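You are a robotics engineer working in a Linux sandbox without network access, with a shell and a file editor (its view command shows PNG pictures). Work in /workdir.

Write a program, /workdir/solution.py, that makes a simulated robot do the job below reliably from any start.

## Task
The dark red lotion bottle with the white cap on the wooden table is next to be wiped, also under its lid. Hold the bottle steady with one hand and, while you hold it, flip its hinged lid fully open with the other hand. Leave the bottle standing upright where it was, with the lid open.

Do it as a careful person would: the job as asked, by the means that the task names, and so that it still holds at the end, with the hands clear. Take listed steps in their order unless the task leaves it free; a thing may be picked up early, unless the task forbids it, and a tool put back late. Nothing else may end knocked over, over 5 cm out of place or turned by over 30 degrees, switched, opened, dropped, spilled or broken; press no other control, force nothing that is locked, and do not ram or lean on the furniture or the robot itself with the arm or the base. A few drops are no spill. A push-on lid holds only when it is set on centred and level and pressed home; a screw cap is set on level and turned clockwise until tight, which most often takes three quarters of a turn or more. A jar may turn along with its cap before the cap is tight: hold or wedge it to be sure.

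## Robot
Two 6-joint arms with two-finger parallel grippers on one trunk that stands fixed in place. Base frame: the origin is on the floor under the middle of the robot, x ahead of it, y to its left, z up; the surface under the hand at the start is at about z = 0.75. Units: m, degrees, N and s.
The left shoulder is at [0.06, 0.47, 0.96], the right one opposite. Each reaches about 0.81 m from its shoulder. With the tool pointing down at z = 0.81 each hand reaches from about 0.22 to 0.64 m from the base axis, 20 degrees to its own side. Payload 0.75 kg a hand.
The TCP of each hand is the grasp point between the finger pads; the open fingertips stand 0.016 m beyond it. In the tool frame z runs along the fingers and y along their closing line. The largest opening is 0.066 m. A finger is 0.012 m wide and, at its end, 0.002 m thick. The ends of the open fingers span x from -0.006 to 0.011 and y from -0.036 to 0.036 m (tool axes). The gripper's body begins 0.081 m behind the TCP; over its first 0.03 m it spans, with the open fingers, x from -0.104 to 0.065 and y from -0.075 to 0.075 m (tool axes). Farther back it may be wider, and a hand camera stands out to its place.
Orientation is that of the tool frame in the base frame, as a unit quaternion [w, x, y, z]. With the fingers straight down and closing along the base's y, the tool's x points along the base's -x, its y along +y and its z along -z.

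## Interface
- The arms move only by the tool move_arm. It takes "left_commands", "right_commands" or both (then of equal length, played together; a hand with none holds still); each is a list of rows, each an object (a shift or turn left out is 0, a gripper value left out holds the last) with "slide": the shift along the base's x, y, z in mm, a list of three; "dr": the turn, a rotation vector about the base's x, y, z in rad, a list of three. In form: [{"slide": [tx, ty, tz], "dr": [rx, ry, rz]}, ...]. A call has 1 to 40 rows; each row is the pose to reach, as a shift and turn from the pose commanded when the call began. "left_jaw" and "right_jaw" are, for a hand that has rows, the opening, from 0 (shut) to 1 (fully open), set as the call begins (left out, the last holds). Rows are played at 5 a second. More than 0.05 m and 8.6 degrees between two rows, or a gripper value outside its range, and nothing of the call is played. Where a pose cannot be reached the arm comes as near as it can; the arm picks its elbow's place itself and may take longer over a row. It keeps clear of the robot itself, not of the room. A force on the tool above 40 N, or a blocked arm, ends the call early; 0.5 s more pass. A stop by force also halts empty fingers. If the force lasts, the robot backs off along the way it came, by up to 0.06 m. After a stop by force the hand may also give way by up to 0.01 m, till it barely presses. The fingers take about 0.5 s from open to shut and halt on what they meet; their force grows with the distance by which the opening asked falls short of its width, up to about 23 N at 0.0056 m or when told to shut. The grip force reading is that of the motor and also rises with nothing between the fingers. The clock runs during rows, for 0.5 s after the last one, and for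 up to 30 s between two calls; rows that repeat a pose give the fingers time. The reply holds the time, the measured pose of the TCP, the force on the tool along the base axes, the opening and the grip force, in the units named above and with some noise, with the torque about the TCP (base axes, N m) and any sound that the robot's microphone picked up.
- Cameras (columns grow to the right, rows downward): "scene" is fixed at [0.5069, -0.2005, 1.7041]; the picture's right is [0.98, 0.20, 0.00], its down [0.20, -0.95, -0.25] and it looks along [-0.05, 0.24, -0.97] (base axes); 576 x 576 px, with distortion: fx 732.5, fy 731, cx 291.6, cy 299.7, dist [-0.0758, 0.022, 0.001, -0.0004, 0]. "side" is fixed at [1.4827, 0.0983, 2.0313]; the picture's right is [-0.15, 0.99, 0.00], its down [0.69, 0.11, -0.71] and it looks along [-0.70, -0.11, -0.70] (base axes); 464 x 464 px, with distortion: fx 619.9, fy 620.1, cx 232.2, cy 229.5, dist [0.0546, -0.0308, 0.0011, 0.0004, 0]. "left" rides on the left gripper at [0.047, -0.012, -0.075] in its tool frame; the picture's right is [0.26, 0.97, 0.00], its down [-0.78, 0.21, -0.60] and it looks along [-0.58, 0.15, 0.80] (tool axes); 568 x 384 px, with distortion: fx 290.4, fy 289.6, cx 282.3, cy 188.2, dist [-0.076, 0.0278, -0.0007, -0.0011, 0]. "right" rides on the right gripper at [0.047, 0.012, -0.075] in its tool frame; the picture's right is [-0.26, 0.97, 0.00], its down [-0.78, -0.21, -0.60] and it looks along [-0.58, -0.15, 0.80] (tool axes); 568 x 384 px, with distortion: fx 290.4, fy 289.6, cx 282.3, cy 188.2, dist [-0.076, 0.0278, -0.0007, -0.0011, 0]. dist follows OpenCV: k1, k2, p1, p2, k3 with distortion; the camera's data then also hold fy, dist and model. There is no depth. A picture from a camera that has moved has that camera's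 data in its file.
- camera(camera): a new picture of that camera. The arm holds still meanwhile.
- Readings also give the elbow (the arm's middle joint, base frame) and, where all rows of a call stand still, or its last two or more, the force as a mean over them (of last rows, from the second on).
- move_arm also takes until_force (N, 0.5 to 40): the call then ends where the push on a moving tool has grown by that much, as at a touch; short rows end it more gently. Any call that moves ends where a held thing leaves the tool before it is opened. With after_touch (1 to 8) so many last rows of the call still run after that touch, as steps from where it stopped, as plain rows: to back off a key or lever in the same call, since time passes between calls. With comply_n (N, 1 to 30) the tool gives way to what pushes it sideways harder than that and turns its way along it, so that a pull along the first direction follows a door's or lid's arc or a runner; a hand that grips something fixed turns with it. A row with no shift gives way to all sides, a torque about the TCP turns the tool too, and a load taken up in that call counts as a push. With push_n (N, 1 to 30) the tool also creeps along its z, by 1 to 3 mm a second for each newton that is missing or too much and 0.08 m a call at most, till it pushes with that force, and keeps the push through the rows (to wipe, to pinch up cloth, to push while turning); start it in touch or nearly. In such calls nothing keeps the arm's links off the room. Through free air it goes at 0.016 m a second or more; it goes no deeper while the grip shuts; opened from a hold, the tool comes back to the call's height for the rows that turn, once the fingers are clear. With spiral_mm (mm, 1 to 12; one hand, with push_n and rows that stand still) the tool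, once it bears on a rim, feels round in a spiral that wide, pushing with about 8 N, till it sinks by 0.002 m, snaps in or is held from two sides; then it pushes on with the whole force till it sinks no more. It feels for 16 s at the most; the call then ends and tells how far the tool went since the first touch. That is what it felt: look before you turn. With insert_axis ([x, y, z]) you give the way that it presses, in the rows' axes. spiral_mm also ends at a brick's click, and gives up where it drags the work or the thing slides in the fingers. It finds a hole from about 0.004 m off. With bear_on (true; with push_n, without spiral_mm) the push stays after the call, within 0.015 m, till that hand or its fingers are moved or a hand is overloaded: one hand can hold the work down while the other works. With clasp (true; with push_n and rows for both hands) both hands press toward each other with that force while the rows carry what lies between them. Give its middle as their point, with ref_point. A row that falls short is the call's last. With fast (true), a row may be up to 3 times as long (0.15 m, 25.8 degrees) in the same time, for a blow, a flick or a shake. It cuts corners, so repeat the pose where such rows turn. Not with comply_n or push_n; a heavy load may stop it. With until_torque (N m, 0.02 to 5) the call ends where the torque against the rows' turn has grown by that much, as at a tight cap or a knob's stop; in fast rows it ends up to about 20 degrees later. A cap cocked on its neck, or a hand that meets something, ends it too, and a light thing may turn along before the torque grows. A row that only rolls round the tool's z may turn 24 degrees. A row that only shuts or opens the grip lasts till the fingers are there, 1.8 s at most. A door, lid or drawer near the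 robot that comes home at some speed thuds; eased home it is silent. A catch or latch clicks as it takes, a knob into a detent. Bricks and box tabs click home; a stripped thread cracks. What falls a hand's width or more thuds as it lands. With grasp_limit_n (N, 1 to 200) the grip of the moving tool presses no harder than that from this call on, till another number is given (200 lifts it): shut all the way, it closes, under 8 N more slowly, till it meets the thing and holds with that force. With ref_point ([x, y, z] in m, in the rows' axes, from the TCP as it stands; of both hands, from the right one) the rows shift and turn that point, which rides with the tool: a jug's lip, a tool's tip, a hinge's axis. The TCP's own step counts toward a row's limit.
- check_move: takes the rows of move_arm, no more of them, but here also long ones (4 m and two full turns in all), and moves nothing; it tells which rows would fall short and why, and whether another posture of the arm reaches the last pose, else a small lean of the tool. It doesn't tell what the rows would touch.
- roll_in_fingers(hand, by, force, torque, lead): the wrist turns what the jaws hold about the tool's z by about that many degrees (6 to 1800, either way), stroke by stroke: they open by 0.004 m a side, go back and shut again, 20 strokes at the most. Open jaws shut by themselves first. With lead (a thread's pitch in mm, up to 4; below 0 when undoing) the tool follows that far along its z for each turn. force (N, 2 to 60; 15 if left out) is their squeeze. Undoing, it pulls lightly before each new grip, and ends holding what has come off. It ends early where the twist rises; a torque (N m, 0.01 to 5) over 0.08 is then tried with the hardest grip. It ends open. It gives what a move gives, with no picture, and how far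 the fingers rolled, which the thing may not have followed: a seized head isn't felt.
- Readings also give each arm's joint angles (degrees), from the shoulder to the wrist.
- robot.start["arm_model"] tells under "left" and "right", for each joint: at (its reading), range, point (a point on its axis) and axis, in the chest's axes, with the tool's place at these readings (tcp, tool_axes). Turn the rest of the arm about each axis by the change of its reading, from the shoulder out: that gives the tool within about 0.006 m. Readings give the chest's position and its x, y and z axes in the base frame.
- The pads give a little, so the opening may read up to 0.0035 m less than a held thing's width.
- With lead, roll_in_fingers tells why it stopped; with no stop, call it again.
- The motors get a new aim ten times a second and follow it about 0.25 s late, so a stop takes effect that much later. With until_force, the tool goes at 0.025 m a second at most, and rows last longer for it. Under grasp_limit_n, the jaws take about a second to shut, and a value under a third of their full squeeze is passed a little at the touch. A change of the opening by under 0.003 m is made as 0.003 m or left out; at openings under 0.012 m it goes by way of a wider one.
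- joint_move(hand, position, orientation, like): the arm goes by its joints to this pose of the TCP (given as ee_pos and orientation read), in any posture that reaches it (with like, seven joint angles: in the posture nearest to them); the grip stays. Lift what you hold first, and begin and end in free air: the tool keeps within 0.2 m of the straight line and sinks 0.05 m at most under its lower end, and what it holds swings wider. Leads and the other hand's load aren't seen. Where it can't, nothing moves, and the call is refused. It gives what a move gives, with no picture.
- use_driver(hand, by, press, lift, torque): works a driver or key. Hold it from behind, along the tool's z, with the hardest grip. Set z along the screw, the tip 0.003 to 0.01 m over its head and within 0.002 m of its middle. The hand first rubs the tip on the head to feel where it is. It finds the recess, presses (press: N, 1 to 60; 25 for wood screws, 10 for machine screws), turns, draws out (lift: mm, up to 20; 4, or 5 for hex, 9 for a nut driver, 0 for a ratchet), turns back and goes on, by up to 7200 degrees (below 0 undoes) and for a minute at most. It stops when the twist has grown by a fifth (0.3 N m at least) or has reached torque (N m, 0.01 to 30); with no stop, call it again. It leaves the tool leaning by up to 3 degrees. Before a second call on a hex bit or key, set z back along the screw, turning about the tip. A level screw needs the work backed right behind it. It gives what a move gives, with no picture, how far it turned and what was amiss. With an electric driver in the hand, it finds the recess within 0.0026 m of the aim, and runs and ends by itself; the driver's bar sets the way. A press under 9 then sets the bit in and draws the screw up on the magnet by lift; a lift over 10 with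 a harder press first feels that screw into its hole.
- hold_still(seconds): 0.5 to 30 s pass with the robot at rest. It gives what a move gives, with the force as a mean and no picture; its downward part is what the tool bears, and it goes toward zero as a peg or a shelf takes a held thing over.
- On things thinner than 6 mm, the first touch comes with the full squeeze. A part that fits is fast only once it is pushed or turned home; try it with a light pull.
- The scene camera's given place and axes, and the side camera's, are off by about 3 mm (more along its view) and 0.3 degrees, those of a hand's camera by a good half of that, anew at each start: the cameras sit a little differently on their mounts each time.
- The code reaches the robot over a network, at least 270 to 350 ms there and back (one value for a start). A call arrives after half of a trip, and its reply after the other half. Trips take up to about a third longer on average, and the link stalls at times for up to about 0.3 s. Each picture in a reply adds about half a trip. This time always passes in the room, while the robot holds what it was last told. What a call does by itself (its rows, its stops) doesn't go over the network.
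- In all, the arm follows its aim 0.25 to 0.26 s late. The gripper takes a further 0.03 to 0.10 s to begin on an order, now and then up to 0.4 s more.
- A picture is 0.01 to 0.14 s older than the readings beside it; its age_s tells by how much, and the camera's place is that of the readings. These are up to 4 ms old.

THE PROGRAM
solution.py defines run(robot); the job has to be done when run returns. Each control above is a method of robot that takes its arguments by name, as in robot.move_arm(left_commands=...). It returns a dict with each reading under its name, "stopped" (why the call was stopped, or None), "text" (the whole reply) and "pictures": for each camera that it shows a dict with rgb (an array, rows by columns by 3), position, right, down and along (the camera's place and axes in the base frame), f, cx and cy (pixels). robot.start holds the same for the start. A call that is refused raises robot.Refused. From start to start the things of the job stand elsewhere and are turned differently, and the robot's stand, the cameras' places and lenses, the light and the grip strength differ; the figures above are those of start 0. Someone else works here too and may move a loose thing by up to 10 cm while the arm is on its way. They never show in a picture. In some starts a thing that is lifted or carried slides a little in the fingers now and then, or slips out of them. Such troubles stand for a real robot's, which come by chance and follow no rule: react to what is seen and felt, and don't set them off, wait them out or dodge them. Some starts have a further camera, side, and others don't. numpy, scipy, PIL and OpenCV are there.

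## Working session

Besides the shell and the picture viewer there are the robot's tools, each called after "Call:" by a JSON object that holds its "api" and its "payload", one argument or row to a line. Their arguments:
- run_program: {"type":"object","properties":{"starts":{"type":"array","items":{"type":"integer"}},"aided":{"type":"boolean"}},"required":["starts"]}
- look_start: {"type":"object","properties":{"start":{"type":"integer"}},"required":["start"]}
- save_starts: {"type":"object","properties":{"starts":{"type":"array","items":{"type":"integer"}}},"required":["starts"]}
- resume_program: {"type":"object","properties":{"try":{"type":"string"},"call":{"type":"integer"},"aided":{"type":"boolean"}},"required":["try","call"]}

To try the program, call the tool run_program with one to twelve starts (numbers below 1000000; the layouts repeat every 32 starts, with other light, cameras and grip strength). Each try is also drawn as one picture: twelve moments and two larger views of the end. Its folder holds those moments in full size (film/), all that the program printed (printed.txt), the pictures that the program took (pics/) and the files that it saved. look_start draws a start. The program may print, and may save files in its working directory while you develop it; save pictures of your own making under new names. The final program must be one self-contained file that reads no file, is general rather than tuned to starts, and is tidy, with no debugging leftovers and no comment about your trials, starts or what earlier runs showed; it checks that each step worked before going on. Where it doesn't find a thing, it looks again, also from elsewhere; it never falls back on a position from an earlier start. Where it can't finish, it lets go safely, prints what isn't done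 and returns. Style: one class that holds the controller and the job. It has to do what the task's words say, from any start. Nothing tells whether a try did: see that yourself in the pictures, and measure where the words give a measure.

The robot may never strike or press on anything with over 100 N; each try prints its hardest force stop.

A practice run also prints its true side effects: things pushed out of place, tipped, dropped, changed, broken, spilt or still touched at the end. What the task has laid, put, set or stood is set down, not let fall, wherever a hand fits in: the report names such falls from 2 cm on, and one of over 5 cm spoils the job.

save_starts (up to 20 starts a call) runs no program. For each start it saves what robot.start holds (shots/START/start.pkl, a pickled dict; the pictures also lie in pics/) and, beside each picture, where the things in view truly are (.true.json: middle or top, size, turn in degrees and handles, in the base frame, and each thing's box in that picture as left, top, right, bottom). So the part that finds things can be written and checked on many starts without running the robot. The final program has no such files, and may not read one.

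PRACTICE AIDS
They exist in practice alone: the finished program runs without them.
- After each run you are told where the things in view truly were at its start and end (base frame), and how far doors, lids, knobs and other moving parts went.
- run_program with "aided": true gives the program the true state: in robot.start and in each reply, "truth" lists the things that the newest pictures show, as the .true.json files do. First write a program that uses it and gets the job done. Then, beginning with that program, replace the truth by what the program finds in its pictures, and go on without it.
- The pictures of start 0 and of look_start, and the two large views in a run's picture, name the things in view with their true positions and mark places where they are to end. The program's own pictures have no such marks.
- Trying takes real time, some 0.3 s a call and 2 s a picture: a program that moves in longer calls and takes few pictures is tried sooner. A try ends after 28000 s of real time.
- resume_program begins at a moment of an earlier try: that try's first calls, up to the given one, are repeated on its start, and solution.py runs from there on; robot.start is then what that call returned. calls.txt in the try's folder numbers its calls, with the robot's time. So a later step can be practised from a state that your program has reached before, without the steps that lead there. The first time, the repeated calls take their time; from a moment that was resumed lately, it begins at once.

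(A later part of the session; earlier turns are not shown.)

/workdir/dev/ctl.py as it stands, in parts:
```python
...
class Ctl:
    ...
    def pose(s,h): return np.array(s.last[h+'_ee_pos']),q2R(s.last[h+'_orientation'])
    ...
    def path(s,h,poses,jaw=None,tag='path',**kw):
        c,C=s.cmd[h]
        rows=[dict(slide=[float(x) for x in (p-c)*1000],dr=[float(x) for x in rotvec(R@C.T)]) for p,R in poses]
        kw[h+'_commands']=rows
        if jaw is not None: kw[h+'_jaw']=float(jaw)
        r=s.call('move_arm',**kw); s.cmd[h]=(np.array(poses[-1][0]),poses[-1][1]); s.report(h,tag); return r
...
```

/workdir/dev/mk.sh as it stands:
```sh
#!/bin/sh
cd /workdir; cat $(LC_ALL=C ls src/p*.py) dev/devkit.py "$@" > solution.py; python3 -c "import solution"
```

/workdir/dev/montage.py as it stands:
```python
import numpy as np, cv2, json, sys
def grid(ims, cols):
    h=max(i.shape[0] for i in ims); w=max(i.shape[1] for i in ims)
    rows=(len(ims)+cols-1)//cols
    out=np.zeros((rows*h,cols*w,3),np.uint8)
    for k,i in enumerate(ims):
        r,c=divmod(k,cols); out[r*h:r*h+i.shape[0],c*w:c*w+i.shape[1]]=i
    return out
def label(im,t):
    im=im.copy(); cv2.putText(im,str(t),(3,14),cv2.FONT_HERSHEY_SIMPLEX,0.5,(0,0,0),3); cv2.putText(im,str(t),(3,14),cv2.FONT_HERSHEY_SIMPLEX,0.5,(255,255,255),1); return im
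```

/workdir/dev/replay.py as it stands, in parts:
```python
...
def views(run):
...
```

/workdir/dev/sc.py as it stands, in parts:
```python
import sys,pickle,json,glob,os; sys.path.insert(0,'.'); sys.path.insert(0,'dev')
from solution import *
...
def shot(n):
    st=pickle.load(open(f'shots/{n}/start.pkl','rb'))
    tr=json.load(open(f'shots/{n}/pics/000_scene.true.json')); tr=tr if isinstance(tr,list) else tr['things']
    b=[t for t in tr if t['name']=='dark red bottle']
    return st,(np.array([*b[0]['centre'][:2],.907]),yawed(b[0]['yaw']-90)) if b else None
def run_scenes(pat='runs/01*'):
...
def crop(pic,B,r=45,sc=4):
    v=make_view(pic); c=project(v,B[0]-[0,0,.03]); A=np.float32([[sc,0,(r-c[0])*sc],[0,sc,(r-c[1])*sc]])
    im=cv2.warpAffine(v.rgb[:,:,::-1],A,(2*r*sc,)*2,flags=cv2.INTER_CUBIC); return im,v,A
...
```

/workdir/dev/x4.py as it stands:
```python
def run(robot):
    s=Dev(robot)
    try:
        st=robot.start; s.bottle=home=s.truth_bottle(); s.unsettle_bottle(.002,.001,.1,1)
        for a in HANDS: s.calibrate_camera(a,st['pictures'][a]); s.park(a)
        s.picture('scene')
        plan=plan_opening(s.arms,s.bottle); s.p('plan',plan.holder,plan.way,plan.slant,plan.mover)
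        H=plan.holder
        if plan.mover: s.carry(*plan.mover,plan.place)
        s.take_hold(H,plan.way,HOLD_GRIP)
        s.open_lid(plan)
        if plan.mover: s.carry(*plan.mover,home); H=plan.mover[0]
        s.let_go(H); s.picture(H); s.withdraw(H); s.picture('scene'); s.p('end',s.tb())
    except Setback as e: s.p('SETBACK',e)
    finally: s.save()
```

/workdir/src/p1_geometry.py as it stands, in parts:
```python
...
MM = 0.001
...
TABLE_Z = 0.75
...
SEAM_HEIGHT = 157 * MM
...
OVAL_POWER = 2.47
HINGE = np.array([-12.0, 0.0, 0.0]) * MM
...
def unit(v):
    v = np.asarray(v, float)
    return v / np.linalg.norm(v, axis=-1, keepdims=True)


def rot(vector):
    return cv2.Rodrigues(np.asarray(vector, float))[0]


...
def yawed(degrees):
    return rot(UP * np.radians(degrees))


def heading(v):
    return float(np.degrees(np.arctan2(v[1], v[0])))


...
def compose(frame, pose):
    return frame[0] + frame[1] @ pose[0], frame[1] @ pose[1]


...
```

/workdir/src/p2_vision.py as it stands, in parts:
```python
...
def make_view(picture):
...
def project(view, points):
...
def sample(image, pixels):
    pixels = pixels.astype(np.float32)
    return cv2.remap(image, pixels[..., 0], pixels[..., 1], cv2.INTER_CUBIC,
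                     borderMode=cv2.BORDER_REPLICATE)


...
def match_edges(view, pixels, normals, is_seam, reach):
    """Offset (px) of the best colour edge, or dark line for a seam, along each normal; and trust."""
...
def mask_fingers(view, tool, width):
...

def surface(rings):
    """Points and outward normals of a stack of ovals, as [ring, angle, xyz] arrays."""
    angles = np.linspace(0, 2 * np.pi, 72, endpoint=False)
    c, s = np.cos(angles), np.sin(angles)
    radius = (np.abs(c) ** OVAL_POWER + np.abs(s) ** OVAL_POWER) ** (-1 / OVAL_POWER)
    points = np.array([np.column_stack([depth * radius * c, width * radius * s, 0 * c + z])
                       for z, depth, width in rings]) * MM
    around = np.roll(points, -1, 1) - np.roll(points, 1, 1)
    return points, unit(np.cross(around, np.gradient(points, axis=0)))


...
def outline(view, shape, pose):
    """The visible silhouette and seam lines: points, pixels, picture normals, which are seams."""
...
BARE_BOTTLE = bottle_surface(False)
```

```bash
cd /workdir && cat > dev/sum.sh <<'E'
#!/bin/sh
cd /workdir; b=$(ls -d runs/* | tail -1 | cut -d_ -f1)
for d in ${b}_*; do echo "== ${d#*_} $(grep plan $d/out.txt | cut -d' ' -f3- | tr '\n' ';') g $(grep ' grip ' $d/out.txt | awk '{printf "%s ",$5}') fits $(grep observe $d/out.txt | awk '{printf "%s ",$5}')"; grep -E '^[0-9]+ [0-9.]+ tip' $d/out.txt | tail -2 | head -1| sed 's/  */ /g; s/\[ /[/g; s/\[[^]]*,[^]]*\] lead [0-9]* //; s/\[[^]]*,[^]]*\] 0\.0/0.0/' | cut -c1-175;  grep -E 'STOP|SETB' $d/out.txt | cut -c1-150; done
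E
sh dev/sum.sh; sed 's/  */ /g; s/\[ /[/g' runs/013_start47/out.txt | grep -v ' move' | tail -19 | cut -c1-175; grep sweep runs/013_start49/out.txt | sed 's/  */ /g; s/\[ /[/g'
```

```text
== start37 left 90 0 ('left', 90); g 22.9 23.4 23.1  fits 0.73 0.68 0.75 0.76 0.70 0.75 0.73 0.64 0.64 0.66 
47 27.0 tip [7.7 -2.0 0.5] holder [-1.4 -1.7 -33.1] 0.0326 c=[0.517, 0.104, 0.83] y=-21 t=2 lid=0.5
== start38 left 90 0 None; g 29.8  fits 0.73 0.72 0.75 0.70 0.75 0.70 
30 24.0 tip [6.6 1.3 2.2] holder [-2.4 -2.8 -32.9] 0.0328 c=[0.464, 0.088, 0.831] y=-11 t=3 lid=0.6
== start39 right 0 10 ('right', 0); g 22.3 19.6 22.5  fits 0.84 0.85 0.83 0.75 0.80 0.76 0.81 0.84 0.77 0.74 
38 18.0 tip [9.1 -1.6 0.8] holder [1.8 -0.5 -31.2] 0.0476 c=[0.539, -0.025, 0.83] y=171 t=1 lid=1.4
== start40 right 0 35 None; g 24.4  fits 0.72 0.73 0.73 0.69 0.75 0.74 
26 12.0 tip [11.2 -1.9 1.9] holder [2.1 -1.0 -29.5] 0.0459 c=[0.573, 0.036, 0.831] y=151 t=4 lid=1.2
== start41 right -90 0 None; g 33.2  fits 0.85 0.82 0.82 0.78 0.64 0.64 
29 18.0 tip [8.2 -0.1 1.4] holder [-3.1 0.6 -32.0] 0.0325 c=[0.553, -0.02, 0.831] y=-110 t=1 lid=0.7
== start42 left 90 15 None; g 27.1  fits 0.78 0.88 0.89 0.72 0.81 0.78 
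28 15.0 tip [7.9 -2.3 0.4] holder [-3.7 -5.5 -35.3] 0.0335 c=[0.485, 0.116, 0.83] y=-79 t=0 lid=0.7
== start43 right 0 20 None; g 26.1  fits 0.73 0.75 0.74 0.69 0.79 0.79 
26 15.0 tip [9.0 1.6 1.5] holder [-1.4 1.1 -32.9] 0.0487 c=[0.487, 0.011, 0.83] y=146 t=1 lid=1.1
== start44 right -90 0 None; g 33.0  fits 0.82 0.83 0.84 0.79 0.71 0.70 
27 15.0 tip [7.4 0.5 6.5] holder [-2.8 1.0 -35.1] 0.033 c=[0.544, 0.084, 0.83] y=-110 t=0 lid=98.7
== start46 left 0 -10 ('left', 0); g 20.7 18.5 20.7  fits 0.81 0.83 0.77 0.62 0.86 0.68 0.85 0.78 0.72 0.62 
38 12.0 tip [9.6 0.1 0.3] holder [2.6 -0.6 -30.5] 0.0452 c=[0.525, -0.039, 0.83] y=17 t=1 lid=0.5
== start47 right -90 0 None; g 21.0  fits 0.79 0.79 0.76 0.66 0.79 0.79 
35 33.0 tip [8.2 -2.2 4.1] holder [0.5 0.9 -37.2] 0.0339 c=[0.563, -0.008, 0.832] y=-131 t=8 lid=1.2
== start48 left 0 -30 None; g 29.5  fits 0.80 0.86 0.85 0.64 0.76 0.76 
27 15.0 tip [11.2 1.4 0.4] holder [0.9 0.4 -31.5] 0.0463 c=[0.542, 0.016, 0.83] y=30 t=1 lid=0.5
== start49 left 0 -25 None; g 30.2  fits 0.88 0.88 0.84 0.74 0.86 0.81 
30 21.0 tip [8.6 0.0 0.2] holder [-1.4 -1.2 -31.9] 0.048 c=[0.464, 0.091, 0.831] y=28 t=4 lid=1.1
16 observe r True 0.66 gap [-1.0 0.1 -0.2] [-0.4 -0.4 -1.3] off [-0.5 -0.1 -0.2 2.2 1.4 -1.1] [9.2 -9.4 -1.1] | c=[0.57, -0.008, 0.83] y=-134 t=1 lid=-0.0
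16 grip right 0.0333 21.0 [0.3 -0.5 -34.2] est [569.9 -7.6 907.0] 224
19 observe l True 0.79 gap [-6.0 0.7 11.0] [-3.5 1.8 1.2] off [-0.4 0.2 -0.0 -1.4 1.1 -2.9] [7.1 -0.3 -2.7] | c=[0.57, -0.008, 0.83] y=-134 t=0 lid=-0.0
21 observe l True 0.79 gap [1.1 -0.1 -0.5] [-0.4 -0.6 0.3] off [-0.2 0.1 -0.1 -1.0 1.9 -3.1] [6.4 0.4 0.1] | c=[0.57, -0.008, 0.83] y=-134 t=0 lid=-0.0
26 6.0 tip [8.6 -0.8 -2.9] [1.13, -1.1, -2.75] lead 27 holder [-2.7 0.3 -34.3] [-1.12, -2.36, 3.53] 0.0329 c=[0.571, -0.01, 0.83] y=-134 t=0 lid=-0.0
27 9.0 tip [8.3 -0.6 0.1] [1.3, -2.44, -4.0] lead 31 holder [-2.9 0.3 -34.3] [-0.06, -0.99, 5.91] 0.0329 c=[0.571, -0.01, 0.83] y=-134 t=0 lid=0.0
28 12.0 tip [8.4 -0.5 0.3] [-0.12, -1.02, -7.6] lead 42 holder [-2.9 0.3 -34.3] [3.17, 1.29, 7.69] 0.0329 c=[0.571, -0.01, 0.83] y=-134 t=0 lid=0.2
29 15.0 tip [8.4 -0.5 0.5] [3.39, -3.97, -10.45] lead 50 holder [-2.8 0.4 -34.3] [-3.02, -4.08, 12.07] 0.0329 c=[0.571, -0.01, 0.83] y=-134 t=0 lid=0.2
30 18.0 tip [8.5 -0.7 0.9] [-0.16, -0.78, -12.44] lead 58 holder [-2.4 0.3 -34.0] [-0.89, -2.68, 14.21] 0.0329 c=[0.57, -0.009, 0.83] y=-134 t=1 lid=0.3
31 21.0 tip [8.5 -1.0 1.4] [1.42, -2.28, -15.39] lead 66 holder [-2.1 0.3 -33.9] [4.43, 2.28, 16.96] 0.0333 c=[0.57, -0.009, 0.831] y=-134 t=2 lid=0.4
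32 24.0 tip [8.4 -1.5 2.4] [1.52, -3.14, -17.65] lead 74 holder [-1.3 0.2 -33.9] [2.7, 1.23, 19.39] 0.0333 c=[0.568, -0.008, 0.831] y=-133 t=3 lid=0.5
33 27.0 tip [8.4 -2.5 3.7] [0.75, -2.25, -20.37] lead 82 holder [0.9 0.7 -35.8] [1.7, -0.07, 21.7] 0.0339 c=[0.564, -0.008, 0.832] y=-130 t=8 lid=0.5
34 30.0 tip [8.4 -2.3 3.8] [-0.21, -1.29, -23.3] lead 91 holder [0.7 0.8 -36.6] [2.9, -0.5, 24.53] 0.0339 c=[0.563, -0.008, 0.832] y=-130 t=8 lid=0.6
35 33.0 tip [8.2 -2.2 4.1] [-1.79, 0.09, -26.06] lead 99 holder [0.5 0.9 -37.2] [4.24, 1.26, 26.9] 0.0339 c=[0.563, -0.008, 0.832] y=-131 t=8 lid=1.2
36 36.0 tip [2.9 -8.0 76.0] [3.76, -3.36, -9.95] lead 38 holder [6.5 1.7 -40.0] [4.26, 4.46, 28.46] 0.0353 c=[0.559, -0.006, 0.832] y=-131 t=5 lid=150.0
43 sweep tip [-23.8 -0.4 23.2] [-0.9, 1.6, 0.9] lead 21 holder [5.1 4.6 -51.7] [0.0, -0.2, -0.2] 0.0343 c=[0.556, -0.012, 0.831] y=-132 t=5 lid=150.0
45 sweep tip [-38.8 -0.5 18.5] [-6.8, 7.4, -0.3] lead 17 holder [5.1 4.6 -51.8] [1.4, -1.4, -0.6] 0.0343 c=[0.556, -0.012, 0.831] y=-132 t=5 lid=150.0
47 sweep tip [-33.2 0.7 32.5] [5.5, -4.5, -4.7] lead 31 holder [5.4 4.7 -51.8] [1.6, 0.6, -0.9] 0.0343 c=[0.555, -0.012, 0.831] y=-132 t=5 lid=150.0
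62 end c=[0.551, -0.006, 0.83] y=-132 t=0 lid=150.0
38 sweep tip [-21.9 -0.5 23.4] [-8.9, -8.6, 1.1] lead 21 holder [-1.2 -1.4 -32.0] [2.5, -0.5, 2.9] 0.048 c=[0.463, 0.091, 0.831] y=28 t=4 lid=124.7
40 sweep tip [-37.2 1.0 18.4] [-4.9, -5.6, 1.2] lead 18 holder [-1.2 -1.4 -32.0] [2.5, -0.7, 3.4] 0.048 c=[0.463, 0.091, 0.831] y=28 t=4 lid=145.7
42 sweep tip [-32.8 -0.7 34.0] [-3.0, -2.2, -3.3] lead 32 holder [-1.3 -1.5 -32.0] [1.7, -0.4, 4.1] 0.048 c=[0.463, 0.091, 0.831] y=28 t=4 lid=146.7
```

```bash
cd /workdir && cat > dev/sc2.py <<'E'
from sc import *
ims=[]
for n in (0,10,12,7,33,36):
    st,B=shot(n); ims.append(label(cv2.resize(st['pictures']['scene']['rgb'][:,:,::-1],(440,440),interpolation=cv2.INTER_AREA),n))
cv2.imwrite('v/a.png',grid(ims,3))
import os
tl=[]
for n in sorted(int(x) for x in os.listdir('shots')):
    st,B=shot(n); v=make_view(st['pictures']['scene'])
    if B is None: print(n,'hidden'); continue
    d=v.pose[0]-B[0]; tl.append((np.degrees(np.arccos(unit(d)[2])),np.linalg.norm(d),v.lens[0,0]/np.linalg.norm(d)/1000,*v.rgb.shape[:2]))
print(np.min(tl,0),np.max(tl,0))
E
cd dev && sed -i "s#open(f'shots#open(f'/workdir/shots#g; s#sys.path.insert(0,'.'); sys.path.insert(0,'dev')#sys.path.insert(0,'/workdir'); sys.path.insert(0,'/workdir/dev'); os.chdir('/workdir')#" sc.py && python3 sc2.py
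```

```text
[   1.9    0.7    0.9  576.0  576.0] [  26.8    0.8    1.0  576.0  576.0]
```

View /workdir/v/a.png

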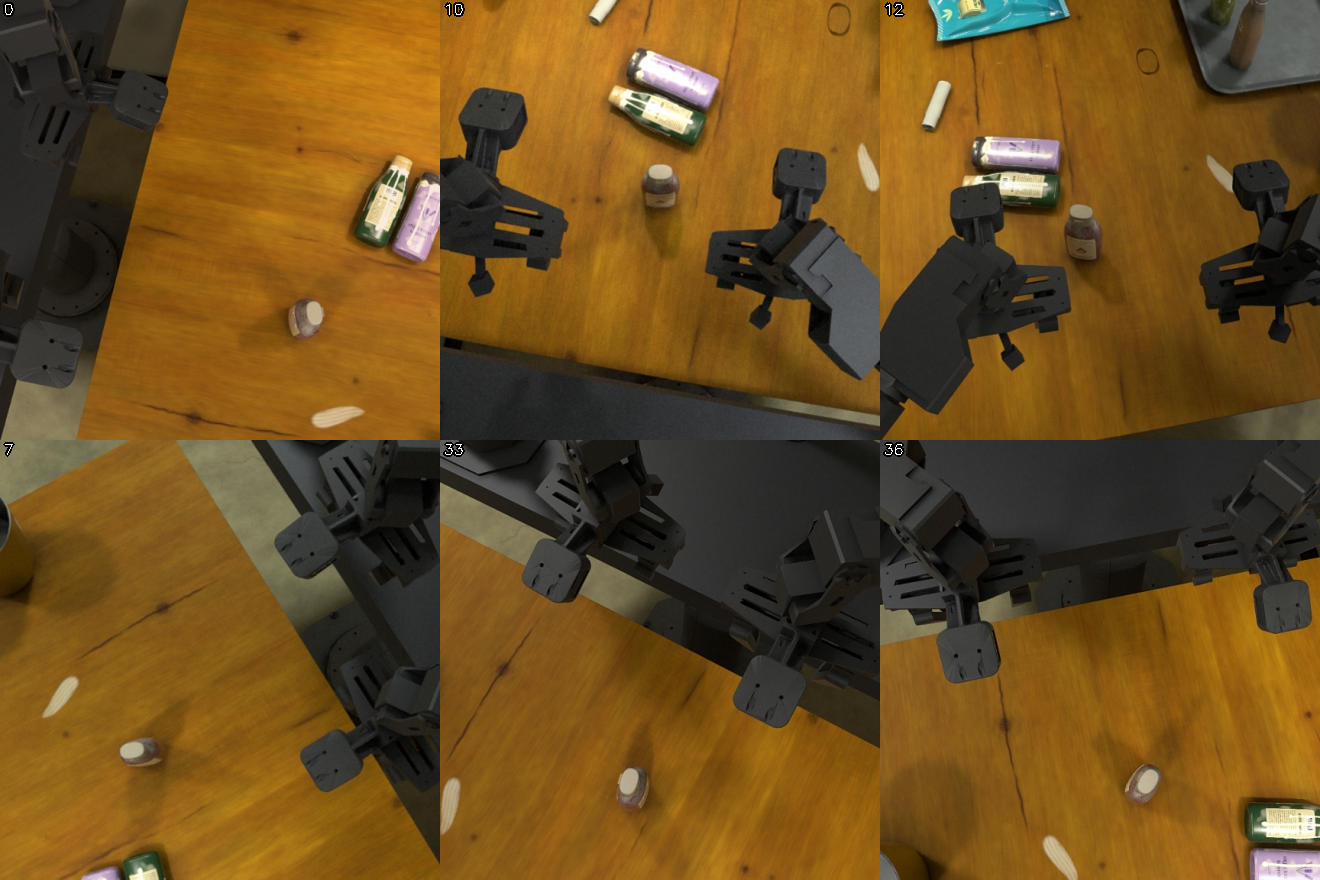

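```bash
cd /workdir && cat > dev/sc3.py <<'E'
from sc import *
def top_view(view,z,x,y):
    grid=np.stack(np.broadcast_arrays(x[None,:],y[:,None],z),-1); return sample(view.rgb,project(view,grid))
ims=[]; acc=[]
for run,i,n,pic,B,lid in run_scenes('runs/013*'):
    if i==n-1 or i==3:
        v=make_view(pic); gx,gy=np.meshgrid(np.arange(-44,24,.25),np.arange(-26,26,.25))
        P=np.stack([gx,gy,0*gx+(3 if i==3 else 0)],-1)*MM@B[1].T+B[0]; im=sample(v.rgb,project(v,P))[:,:,::-1].copy()
        e=B[1].T@unit(v.pose[0]-B[0]); ims.append(label(im,f'{run[-2:]} {lid} e{e[0]:.2f},{e[1]:.2f}'))
cv2.imwrite('v/a.png',grid(ims,6))
E
cd dev; python3 sc3.py
```

```text
(no output)
```

View /workdir/v/a.png

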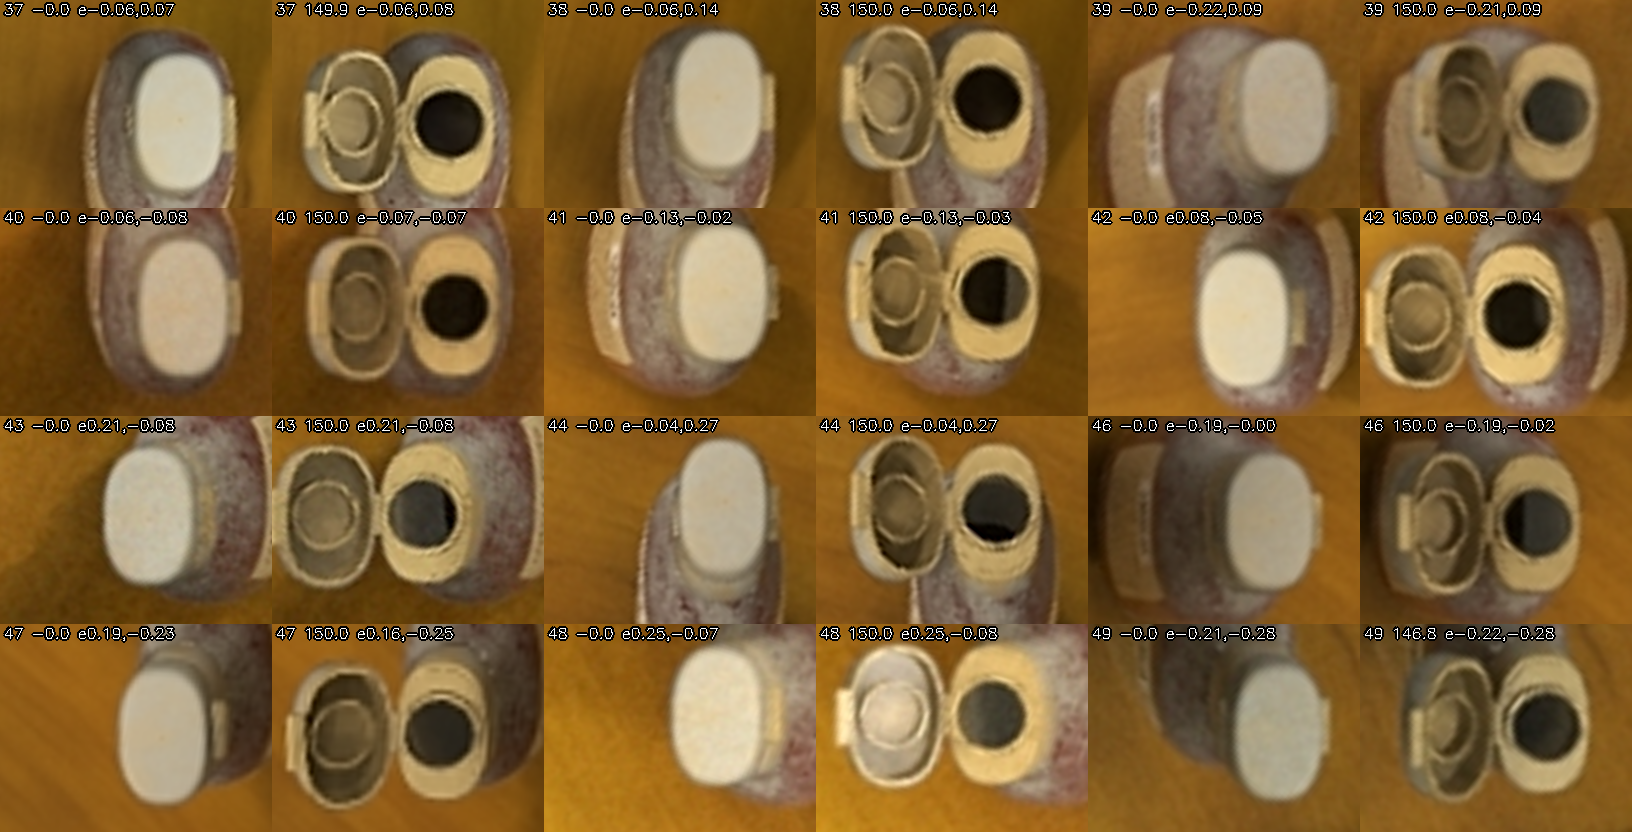

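```bash
cd /workdir && cat > src/p2a_above.py <<'E'
# ---------------------------------------------------------------- the bottle from above

def oval(depth, width, z, power=OVAL_POWER):
    """Points round a level oval, given in mm, and their outward normals."""
    points, normals = surface([[z, depth, width], [z + 1, depth, width]], power)
    return points[0], normals[0]


def lid_pose(bottle, angle):
    turn = rot([0, -np.radians(angle), 0])
    return compose(bottle, (HINGE - turn @ HINGE, turn))


def shade(view, points):
    """Log brightness of the picture at a [row, column, xyz] array of points."""
    return sample(view.log, project(view, points)).mean(2)


def match_top(view, rings, centre, span, grain, yaws):
    """Where level rings, lighter inside than outside, fit best within `span` of `centre`:
    up to five (score, position, yaw), the best first."""
    steps = np.arange(-span, span, grain)
    plane = centre + np.stack(np.broadcast_arrays(steps[None], steps[:, None], 0.0), -1)
    slopes = np.array(np.gradient(shade(view, plane), grain / MM))[::-1]
    slopes /= np.hypot(*slopes) + 0.04
    half = int(0.02 / grain)
    scores = []
    for yaw in yaws:
        points, normals = (np.vstack(part) @ yawed(yaw).T for part in zip(*rings))
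        kernels = np.zeros((2, 2 * half + 1, 2 * half + 1), np.float32)
        columns, rows = np.round(points[:, :2].T / grain).astype(int) + half
        np.add.at(kernels, (slice(None), rows, columns), -normals[:, :2].T / len(points))
        scores.append(sum(cv2.filter2D(slope, -1, kernel) for slope, kernel in zip(slopes, kernels)))
    score, turn = np.max(scores, 0), np.argmax(scores, 0)
    peaks = np.argwhere(score == cv2.dilate(score, np.ones((half, half), np.uint8)))
    return sorted(((float(score[r, c]), plane[r, c], yaws[turn[r, c]]) for r, c in peaks),
                  key=lambda item: -item[0])[:5]


def body_likeness(view, pose):
    """How well a bottle body's outline lies on edges (0..1), and how much of the body is red."""
    _, pixels, normals, is_seam = outline(view, BARE_BOTTLE, pose)
    if len(pixels) < 30:
        return 0.0, 0.0
    support = match_edges(view, pixels, normals, is_seam, 2)[1][~is_seam].mean()
    points = BARE_BOTTLE[0] @ pose[1].T + pose[0]
    facing = (unit(view.pose[0] - points) * (BARE_BOTTLE[1] @ pose[1].T)).sum(2).clip(0)
    red, green, blue = np.moveaxis(sample(view.log, project(view, points)), 2, 0)
    return support, np.average((red > green + 0.25) & (blue > green - 0.3), weights=facing)


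def sightings(view, centre, span):
    found = []
    for is_open, rings in ((False, SHUT_TOP), (True, OPEN_TOP)):
        level = TABLE_Z + SEAM_HEIGHT
        top = np.r_[centre[:2], level + rings[0][0][0, 2]]
        for _, position, yaw in match_top(view, rings, top, span, MM, np.arange(0, 180, 12)):
            score, position, yaw = match_top(view, rings, position, 0.024, MM / 3, yaw + np.arange(-12, 13, 2))[0]
            pose = np.r_[position[:2], level], yawed(yaw)
            found.append((score, *body_likeness(view, pose), is_open, pose))
    return found


def lid_rim_score(view, bottle, angle):
    """How much the opened lid's rim and plug show as light lines where this angle puts them."""
    position, axes = lid_pose(bottle, angle)
    points, normals = (np.vstack(part) for part in zip(*LID_LINES))
    across = np.array([-1.6, 0, 1.6])[:, None, None] * MM * normals
    inner, line, outer = shade(view, (points + across) @ axes.T + position)
    return np.tanh((line - (inner + outer) / 2) / 0.12).mean()


SHUT_TOP = [oval(10.9, 16.4, 9.3)]
MOUTH = oval(8.3, 8.3, 0.5, 2)
OPEN_TOP = [oval(11.75, 17.3, 0.5), (MOUTH[0], -MOUTH[1])]
LID_LINES = [oval(11.2, 16.8, 0), oval(7.6, 7.6, 1, 2)]


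E
python3 - <<'E'
p='/workdir/src/p2_vision.py'; s=open(p).read()
s=s.replace("def surface(rings):","def surface(rings, power=OVAL_POWER):").replace("np.abs(c) ** OVAL_POWER + np.abs(s) ** OVAL_POWER) ** (-1 / OVAL_POWER)","np.abs(c) ** power + np.abs(s) ** power) ** (-1 / power)")
open(p,'w').write(s)
E
sh dev/mk.sh dev/x4.py
cat > dev/sc4.py <<'E'
from sc import *
import time
data=[(f's{n}',shot(n)[0]['pictures']['scene'],shot(n)[1],0) for n in range(40)]+[(run[5:]+':%d'%i,pic,B,lid) for run,i,n,pic,B,lid in run_scenes('runs/01[23]*')]
res=[]
for name,pic,B,lid in data:
    v=make_view(pic); t0=time.time(); f=sightings(v,np.array([.54,0]),.3); res.append((name,B,lid,f))
    good=[x for x in f if np.linalg.norm(x[4][0]-B[0])<.013 and x[3]==(lid>20)]; bad=[x for x in f if not any(x is g for g in good)]
    g=max(good,key=lambda x:x[0]) if good else None
pickle.dump(res,open('v/sight.pkl','wb')); print(time.time()-t0)
E
cd dev; python3 sc4.py; cat > sc5.py <<'E'
from sc import *
np.set_printoptions(precision=2)
res=pickle.load(open('v/sight.pkl','rb')); G={0:[],1:[]}; Bd=[]
for name,B,lid,f in res:
    good=[x for x in f if np.linalg.norm(x[4][0]-B[0])<.013 and x[3]==(lid>20)]; bad=[x for x in f if not any(x is g for g in good)]
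    if not good: print(name,'missed',lid); continue
    g=max(good,key=lambda x:x[0]); G[int(lid>20)].append([*g[:3],np.linalg.norm(g[4][0]-B[0])/MM,abs((heading(g[4][1][:,0])-heading(B[1][:,0])+90)%180-90)])
    Bd+=[(name,*np.round(x[:3],2),x[3],round(np.linalg.norm(x[4][0]-B[0])/MM),round(g[0],2)) for x in bad]
for k in G: print(k,len(G[k]),'\n',np.percentile(G[k],[0,5,50,95,100],axis=0))
for b in sorted(Bd,key=lambda b:-b[1])[:14]: print(*b)
E
python3 sc5.py
```

```text
1.3123397827148438
013_start47:39 missed 150.0
0 60 
 [[  0.78   0.64   0.04   0.33   0.00]
 [  0.80   0.77   0.05   1.66   0.00]
 [  0.83   0.89   0.12   3.74   1.00]
 [  0.85   1.00   0.23   9.23   3.00]
 [  0.86   1.00   0.32  10.43   3.00]]
1 59 
 [[  0.67   0.55   0.00   0.33   0.00]
 [  0.75   0.61   0.02   1.37   0.00]
 [  0.84   0.81   0.08   3.54   1.00]
 [  0.88   0.93   0.17   7.67   4.00]
 [  0.89   1.00   0.24  10.14  12.00]]
013_start47:53 0.81 0.56 0.16 False 7 0.85
013_start44:45 0.8 0.75 0.09 False 0 0.87
013_start46:56 0.8 0.68 0.01 False 4 0.88
013_start42:46 0.79 0.88 0.09 False 4 0.87
012_start0:44 0.78 0.61 0.02 False 5 0.84
012_start0:57 0.78 0.64 0.02 False 7 0.86
012_start1:50 0.78 0.7 0.05 False 7 0.87
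012_start30:73 0.78 0.9 0.27 False 5 0.85
013_start37:65 0.78 0.81 0.03 False 7 0.89
013_start39:75 0.78 0.73 0.05 False 3 0.84
013_start49:57 0.78 0.68 0.08 False 5 0.86
012_start1:37 0.77 0.69 0.05 False 7 0.86
013_start41:47 0.77 0.71 0.04 False 7 0.88
013_start49:34 0.77 0.53 0.02 False 7 0.86
```

```bash
cd /workdir/dev && cat > sc5.py <<'E'
from sc import *
np.set_printoptions(precision=2)
res=pickle.load(open('v/sight.pkl','rb')); Bd=[]
for name,B,lid,f in res:
    Bd+=[(name,*np.round(x[:3],2),x[3],(x[4][0][:2]/MM).round(),round(np.linalg.norm(x[4][0]-B[0])/MM)) for x in f if np.linalg.norm(x[4][0]-B[0])>.013]
for b in sorted(Bd,key=lambda b:-b[1])[:12]: print(*b)
data={f's{n}':shot(n)[0]['pictures']['scene'] for n in range(40)}; data.update({run[5:]+':%d'%i:pic for run,i,n,pic,B,lid in run_scenes('runs/01[23]*')})
out=[]
for name,B,lid,f in res:
    good=[x for x in f if np.linalg.norm(x[4][0]-B[0])<.013 and x[3]==(lid>20)]
    if not good: continue
    pose=max(good,key=lambda x:x[0])[4]; v=make_view(data[name])
    if pose[1][:,0]@B[1][:,0]<0: pose=pose[0],yawed(180)@pose[1]
    if lid>20:
        A=np.arange(30,166,3); s=np.array([lid_rim_score(v,pose,a) for a in A]); s2=max(lid_rim_score(v,(pose[0],yawed(180)@pose[1]),a) for a in A)
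        out.append((lid,A[s.argmax()],s.max(),s2,name))
for o in sorted(out): print('%.0f>%d(%.2f,%.2f)'%o[:4],end='  ')
E
python3 sc5.py
```

```text
013_start46:56 0.69 0.27 0.0 False [ 569.00 -176.00] 144
012_start5:47 0.67 0.39 0.0 False [ 521.00  160.00] 27
013_start48:45 0.67 0.52 0.03 False [ 524.00   36.00] 27
s22 0.65 0.27 0.0 False [ 261.00 -122.00] 307
012_start0:44 0.65 0.52 0.0 False [543.00 -71.00] 34
013_start40:44 0.65 0.48 0.0 False [ 639.00  214.00] 191
013_start43:30 0.65 0.5 0.0 False [ 510.00   66.00] 59
013_start44:31 0.65 0.35 0.0 False [ 477.00  104.00] 70
012_start3:42 0.64 0.46 0.0 False [438.00 -22.00] 50
013_start43:30 0.64 0.5 0.0 False [ 482.00   67.00] 56
013_start48:54 0.64 0.59 0.04 False [ 527.00   36.00] 25
s6 0.63 0.24 0.0 False [ 253.00 -208.00] 364
96>123(0.30,0.09)  99>129(0.18,0.12)  102>129(0.09,0.27)  102>129(0.24,0.27)  103>36(0.28,0.31)  104>105(0.36,0.25)  106>135(0.32,0.31)  113>30(0.28,0.12)  115>39(0.38,0.03)  117>45(0.22,0.12)  118>129(0.59,0.33)  119>42(0.26,0.19)  125>147(0.31,0.13)  125>138(0.43,0.16)  131>156(0.46,0.29)  137>144(0.58,0.27)  137>147(0.62,0.28)  141>147(0.68,0.49)  142>33(0.24,0.46)  142>165(0.52,0.26)  147>165(0.46,0.18)  147>165(0.43,0.17)  148>153(0.77,0.43)  148>153(0.55,0.28)  148>156(0.68,0.15)  148>162(0.53,0.11)  150>156(0.71,0.36)  150>156(0.79,0.24)  150>150(0.63,0.37)  150>153(0.44,0.19)  150>153(0.50,0.27)  150>153(0.50,0.29)  150>153(0.61,0.29)  150>153(0.75,0.37)  150>156(0.35,0.27)  150>156(0.58,0.11)  150>156(0.68,0.13)  150>159(0.49,0.48)  150>159(0.56,0.13)  150>159(0.65,0.25)  150>159(0.66,0.37)  150>159(0.77,0.22)  150>162(0.68,0.44)  150>162(0.76,0.22)  150>165(0.38,0.21)  150>165(0.40,0.23)  150>165(0.43,0.16)  150>165(0.45,0.18)  150>165(0.46,0.09)  150>165(0.51,0.26)  150>165(0.57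,0.12)  150>165(0.59,0.16)  150>165(0.59,0.18)  150>165(0.61,0.22)  150>165(0.61,0.12)  150>165(0.68,0.20)  150>165(0.71,0.27)  150>165(0.76,0.28)  150>165(0.85,0.31)  
```

```bash
cd /workdir/dev && cat > sc6.py <<'E'
from sc import *
import solution as S
from scipy.optimize import minimize
np.set_printoptions(precision=2)
res=pickle.load(open('v/sight.pkl','rb'))
data={run[5:]+':%d'%i:pic for run,i,n,pic,B,lid in run_scenes('runs/01[23]*')}
D=[]
for name,B,lid,f in res:
    good=[x for x in f if np.linalg.norm(x[4][0]-B[0])<.013 and x[3]==(lid>20)]
    if not good or lid<20: continue
    pose=max(good,key=lambda x:x[0])[4]
    if pose[1][:,0]@B[1][:,0]<0: pose=pose[0],yawed(180)@pose[1]
    D.append((lid,make_view(data[name]),pose,name))
def setp(p):
    S.HINGE=np.array([p[0],0,p[1]])*MM; S.LID_LINES=[oval(p[2],p[3],0),oval(p[4],p[4],p[5],2)]
def cost(p):
    setp(p); return -np.mean([S.lid_rim_score(v,P,a) for a,v,P,_ in D if a>115])
p0=[-12,0,11.2,16.8,7.6,1]
r=minimize(cost,p0,method='Nelder-Mead',options=dict(initial_simplex=np.vstack([p0,p0+np.eye(6)*.6]),maxfev=400)); print(cost(p0),r.fun,r.x); setp(r.x)
A=np.arange(30,171,2)
for a,v,P,n in sorted(D,key=lambda d:d[0]):
    s=np.array([S.lid_rim_score(v,P,x) for x in A]); s2=max(S.lid_rim_score(v,(P[0],yawed(180)@P[1]),x) for x in A if x>90); print('%.0f>%d(%.2f,%.2f)'%(a,A[s.argmax()],s.max(),s2),end='  ')
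ims=[]
for a,v,P,n in sorted(D,key=lambda d:d[0])[:18]:
    im,_,M=crop(data[n],(P[0]+[0,0,.03],0),40,3); L=S.lid_pose(P,a)
    for pts,_ in S.LID_LINES:
        for q in project(v,pts[::3]@L[1].T+L[0])@M[:,:2].T+M[:,2]: cv2.circle(im,tuple(int(round(x)) for x in q),1,(0,255,0),-1)
    ims.append(label(im,f'{n[4:]} {a}'))
cv2.imwrite('v/a.png',grid(ims,6))
E
python3 sc6.py
```

```text
-0.40195215 -0.5747477412223816 [-11.85  -1.31  11.47  16.69   7.78   2.00]
96>30(0.26,0.07)  99>30(0.19,-0.08)  102>102(0.27,0.07)  102>128(0.14,0.14)  103>30(0.29,0.06)  104>102(0.42,0.10)  106>106(0.35,0.00)  113>116(0.30,0.05)  115>32(0.47,0.01)  117>38(0.21,0.05)  118>120(0.60,0.11)  119>36(0.25,0.02)  125>134(0.39,0.11)  125>126(0.44,0.08)  131>132(0.46,0.04)  137>134(0.64,0.11)  137>134(0.57,0.07)  141>142(0.68,0.08)  142>30(0.25,0.07)  142>142(0.62,-0.02)  147>154(0.58,0.00)  147>158(0.56,0.01)  148>148(0.74,0.16)  148>148(0.59,0.07)  148>148(0.71,0.02)  148>150(0.64,0.02)  150>148(0.74,0.04)  150>148(0.79,0.02)  150>148(0.39,0.01)  150>150(0.64,0.01)  150>154(0.57,0.03)  150>152(0.71,0.05)  150>154(0.52,0.09)  150>146(0.37,0.13)  150>150(0.84,0.07)  150>154(0.76,0.02)  150>150(0.72,0.06)  150>170(0.58,0.04)  150>150(0.56,0.01)  150>152(0.73,0.01)  150>150(0.70,0.03)  150>148(0.55,-0.00)  150>148(0.53,0.02)  150>152(0.72,0.08)  150>148(0.59,0.02)  150>152(0.59,0.00)  150>152(0.67,0.00)  150>148(0.77,0.04)  150>150(0.50,0.08)  150>146(0.50,0.08)  150>156(0.82,0.16)  150>164(0.58,0.04)  150>146(0.67,0.01)  150>146(0.68,-0.00)  150>144(0.61,0.01)  150>150(0.79,0.07)  150>150(0.78,0.03)  150>152(0.68,0.15)  150>148(0.41,0.07)  
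```

View /workdir/v/a.png

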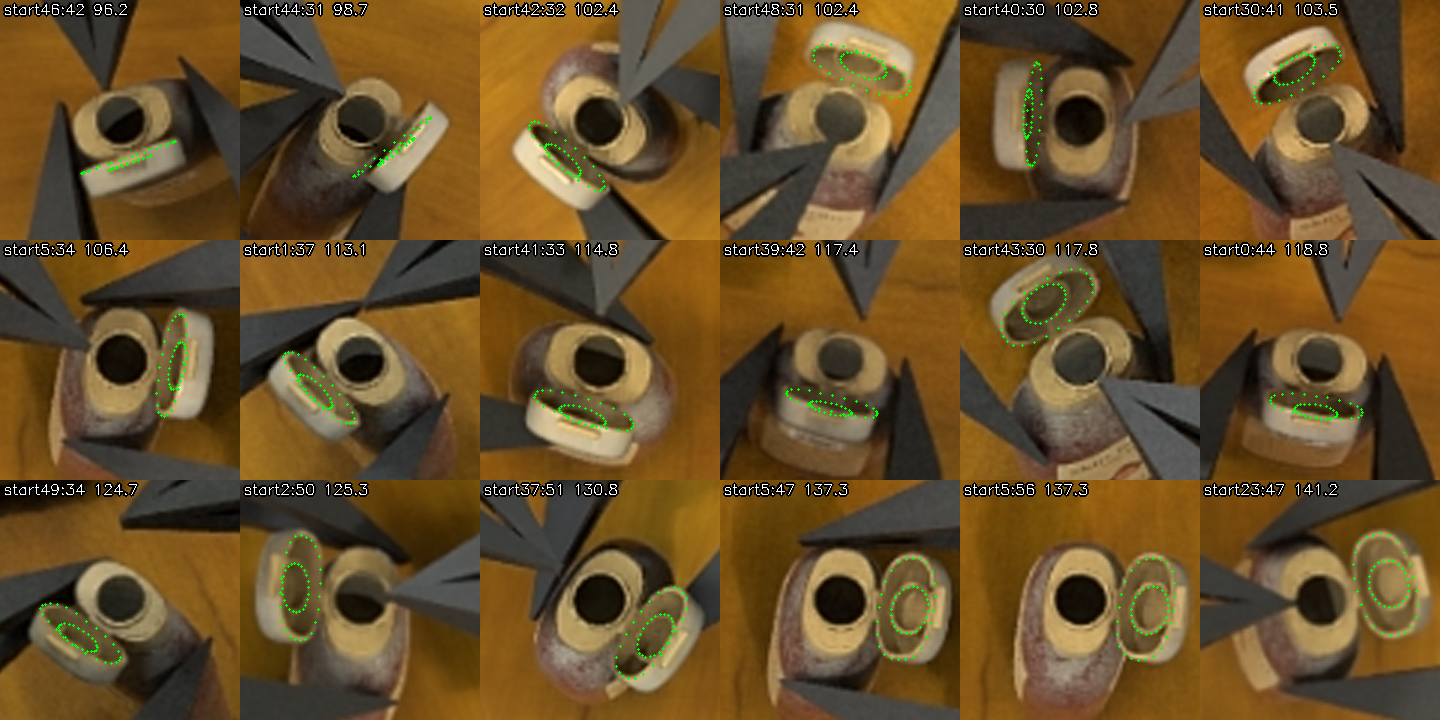

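```bash
cd /workdir && cat >> src/p2a_above.py <<'E'
def tab_contrast(view, bottle):
    """How much the place of the thumb tab differs in colour from the lid's rim on both sides."""
    from_above = view.pose[0][2] > bottle[0][2]
    section = ([(12.9, 3.3), (13.5, 3.3), (14.1, 3.3)] if from_above
               else [(13.8, 0.7), (14.5, 0.7), (14.8, 1.3)])
    along = np.array([[-10, -9.2, -8.4], [-5.6, -4.5, -3], [3, 4.5, 5.6], [8.4, 9.2, 10]])
    points = np.array([[(x - 0.2 * max(abs(y) - 7, 0), y, z) for y in part for x, z in section]
                       for part in along]) * MM
    pixels = project(view, points @ bottle[1].T + bottle[0])
    colours = sample(view.log, pixels).mean(1)
    return float(np.sqrt(max((colours[1] - colours[0]) @ (colours[2] - colours[3]), 0)))


E
sh dev/mk.sh dev/x4.py
cat > dev/hv.py <<'E'
from sc import *
def hand_views(pat='runs/013*'):
    for run in sorted(glob.glob(pat)):
        if not os.path.exists(run+'/views.pkl'): continue
        log=pickle.load(open(run+'/log.pkl','rb')); V=pickle.load(open(run+'/views.pkl','rb')); truth={}
        for i,(c,kw,r) in enumerate(log):
            for x in r.get('truth') or []: truth[x['name']]=x
            if i in V:
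                d=SimpleNamespace(**V[i]); v=make_view(r['pictures'][kw['camera']]); v.pose=d.cam; mask_fingers(v,d.tool,d.width)
                d.view=v; d.name=f'{run[5:]}:{i}'; d.lid=truth.get("dark red bottle's flip lid",{}).get('now'); yield d
E
cat > dev/sc7.py <<'E'
from hv import *
res=pickle.load(open('v/sight.pkl','rb'))
data={f's{n}':shot(n)[0]['pictures']['scene'] for n in range(40)}; data.update({run[5:]+':%d'%i:pic for run,i,n,pic,B,lid in run_scenes('runs/01[23]*')})
out=[]
for name,B,lid,f in res:
    good=[x for x in f if np.linalg.norm(x[4][0]-B[0])<.013 and not x[3]]
    if lid>20: continue
    pose=max(good,key=lambda x:x[0])[4]; v=make_view(data[name])
    if pose[1][:,0]@B[1][:,0]<0: pose=pose[0],yawed(180)@pose[1]
    e=pose[1].T@unit(v.pose[0]-pose[0]); out.append((tab_contrast(v,pose),tab_contrast(v,(pose[0],yawed(180)@pose[1])),e[0],name[-9:]))
for o in sorted(out,key=lambda o:o[0]-o[1])[:20]: print('%.2f %.2f e%.2f %s;'%o,end=' ')
print()
F=[];K=[]
for d in hand_views():
    if hasattr(d,'pose') and d.lid<5:
        e=d.pose[1].T@(d.view.pose[0]-d.pose[0]); az=heading(e)
        if abs(az)<60: F.append(tab_contrast(d.view,d.pose))
        if abs(az)>120: K.append(tab_contrast(d.view,(d.pose[0],d.pose[1]@yawed(180))))
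np.set_printoptions(precision=2); print(np.sort(F)); print(np.sort(K))
E
cd dev; python3 sc7.py
```

```text
0.10 0.28 e0.22 start43:3; 0.13 0.19 e0.26 s10; 0.00 0.05 e-0.01 s29; 0.00 0.04 e0.17 s13; 0.14 0.17 e0.25 start48:3; 0.16 0.18 e0.26 s28; 0.00 0.00 e0.01 s24; 0.17 0.15 e0.25 s17; 0.18 0.14 e0.15 s16; 0.22 0.16 e0.40 s12; 0.18 0.00 e-0.40 s18; 0.20 0.00 e0.07 s7; 0.21 0.00 e0.07 s25; 0.40 0.17 e0.02 s14; 0.30 0.06 e0.04 _start3:3; 0.39 0.14 e0.10 s22; 0.29 0.05 e0.02 start23:3; 0.30 0.04 e0.04 s3; 0.27 0.00 e0.03 s32; 0.27 0.00 e0.07 _start2:3; 
[ 0.42  0.42  0.44  0.53  0.60  0.65  0.74  0.74  0.78  0.80  0.85  0.85  0.89  0.89  0.94  0.95  0.98  0.99  1.03  1.04  1.06  1.11  1.19  1.33]
[ 0.00  0.00  0.00  0.00  0.00  0.00  0.00  0.00  0.00  0.00  0.00  0.00  0.00  0.00  0.00  0.00  0.00  0.00  0.00  0.00  0.00  0.03  0.03  0.04  0.05  0.06  0.06  0.26]
```

```bash
cd /workdir/dev && cat > sc8.py <<'E'
from hv import *
res=pickle.load(open('v/sight.pkl','rb'))
data={f's{n}':shot(n)[0]['pictures']['scene'] for n in range(40)}; data.update({run[5:]+':%d'%i:pic for run,i,n,pic,B,lid in run_scenes('runs/01[23]*')})
D=[]
for name,B,lid,f in res:
    good=[x for x in f if np.linalg.norm(x[4][0]-B[0])<.013 and not x[3]]
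    if lid>20: continue
    pose=max(good,key=lambda x:x[0])[4]; v=make_view(data[name])
    if pose[1][:,0]@B[1][:,0]<0: pose=pose[0],yawed(180)@pose[1]
    D.append((name,v,pose))
if __name__=='__main__':
  ims=[]
  for name,v,B in D:
    if name in('013_start43:3','s10','s29','s13','013_start48:3','s28','s24','s17','s16','s12','s18','s7'):
        gx,gy=np.meshgrid(np.arange(-24,24,.2),np.arange(-20,20,.2))
        P=np.stack([gx,gy,0*gx+3.3],-1)*MM@B[1].T+B[0]; im=sample(v.rgb,project(v,P))[:,:,::-1].copy()
        im=np.clip(im*(220/np.percentile(im,98)),0,255).astype(np.uint8)
        for s in(-1,1):
            for x,y in((11.8,-7),(14.8,-7),(14.8,7),(11.8,7)): cv2.circle(im,(int((s*x+24)*5),int((y+20)*5)),1,(0,255,0),-1)
        e=B[1].T@unit(v.pose[0]-B[0]); ims.append(label(im,f'{name[-9:]} e{e[0]:.2f},{e[1]:.2f}'))
  cv2.imwrite('v/a.png',grid(ims,6))
E
python3 sc8.py
```

```text
(no output)
```

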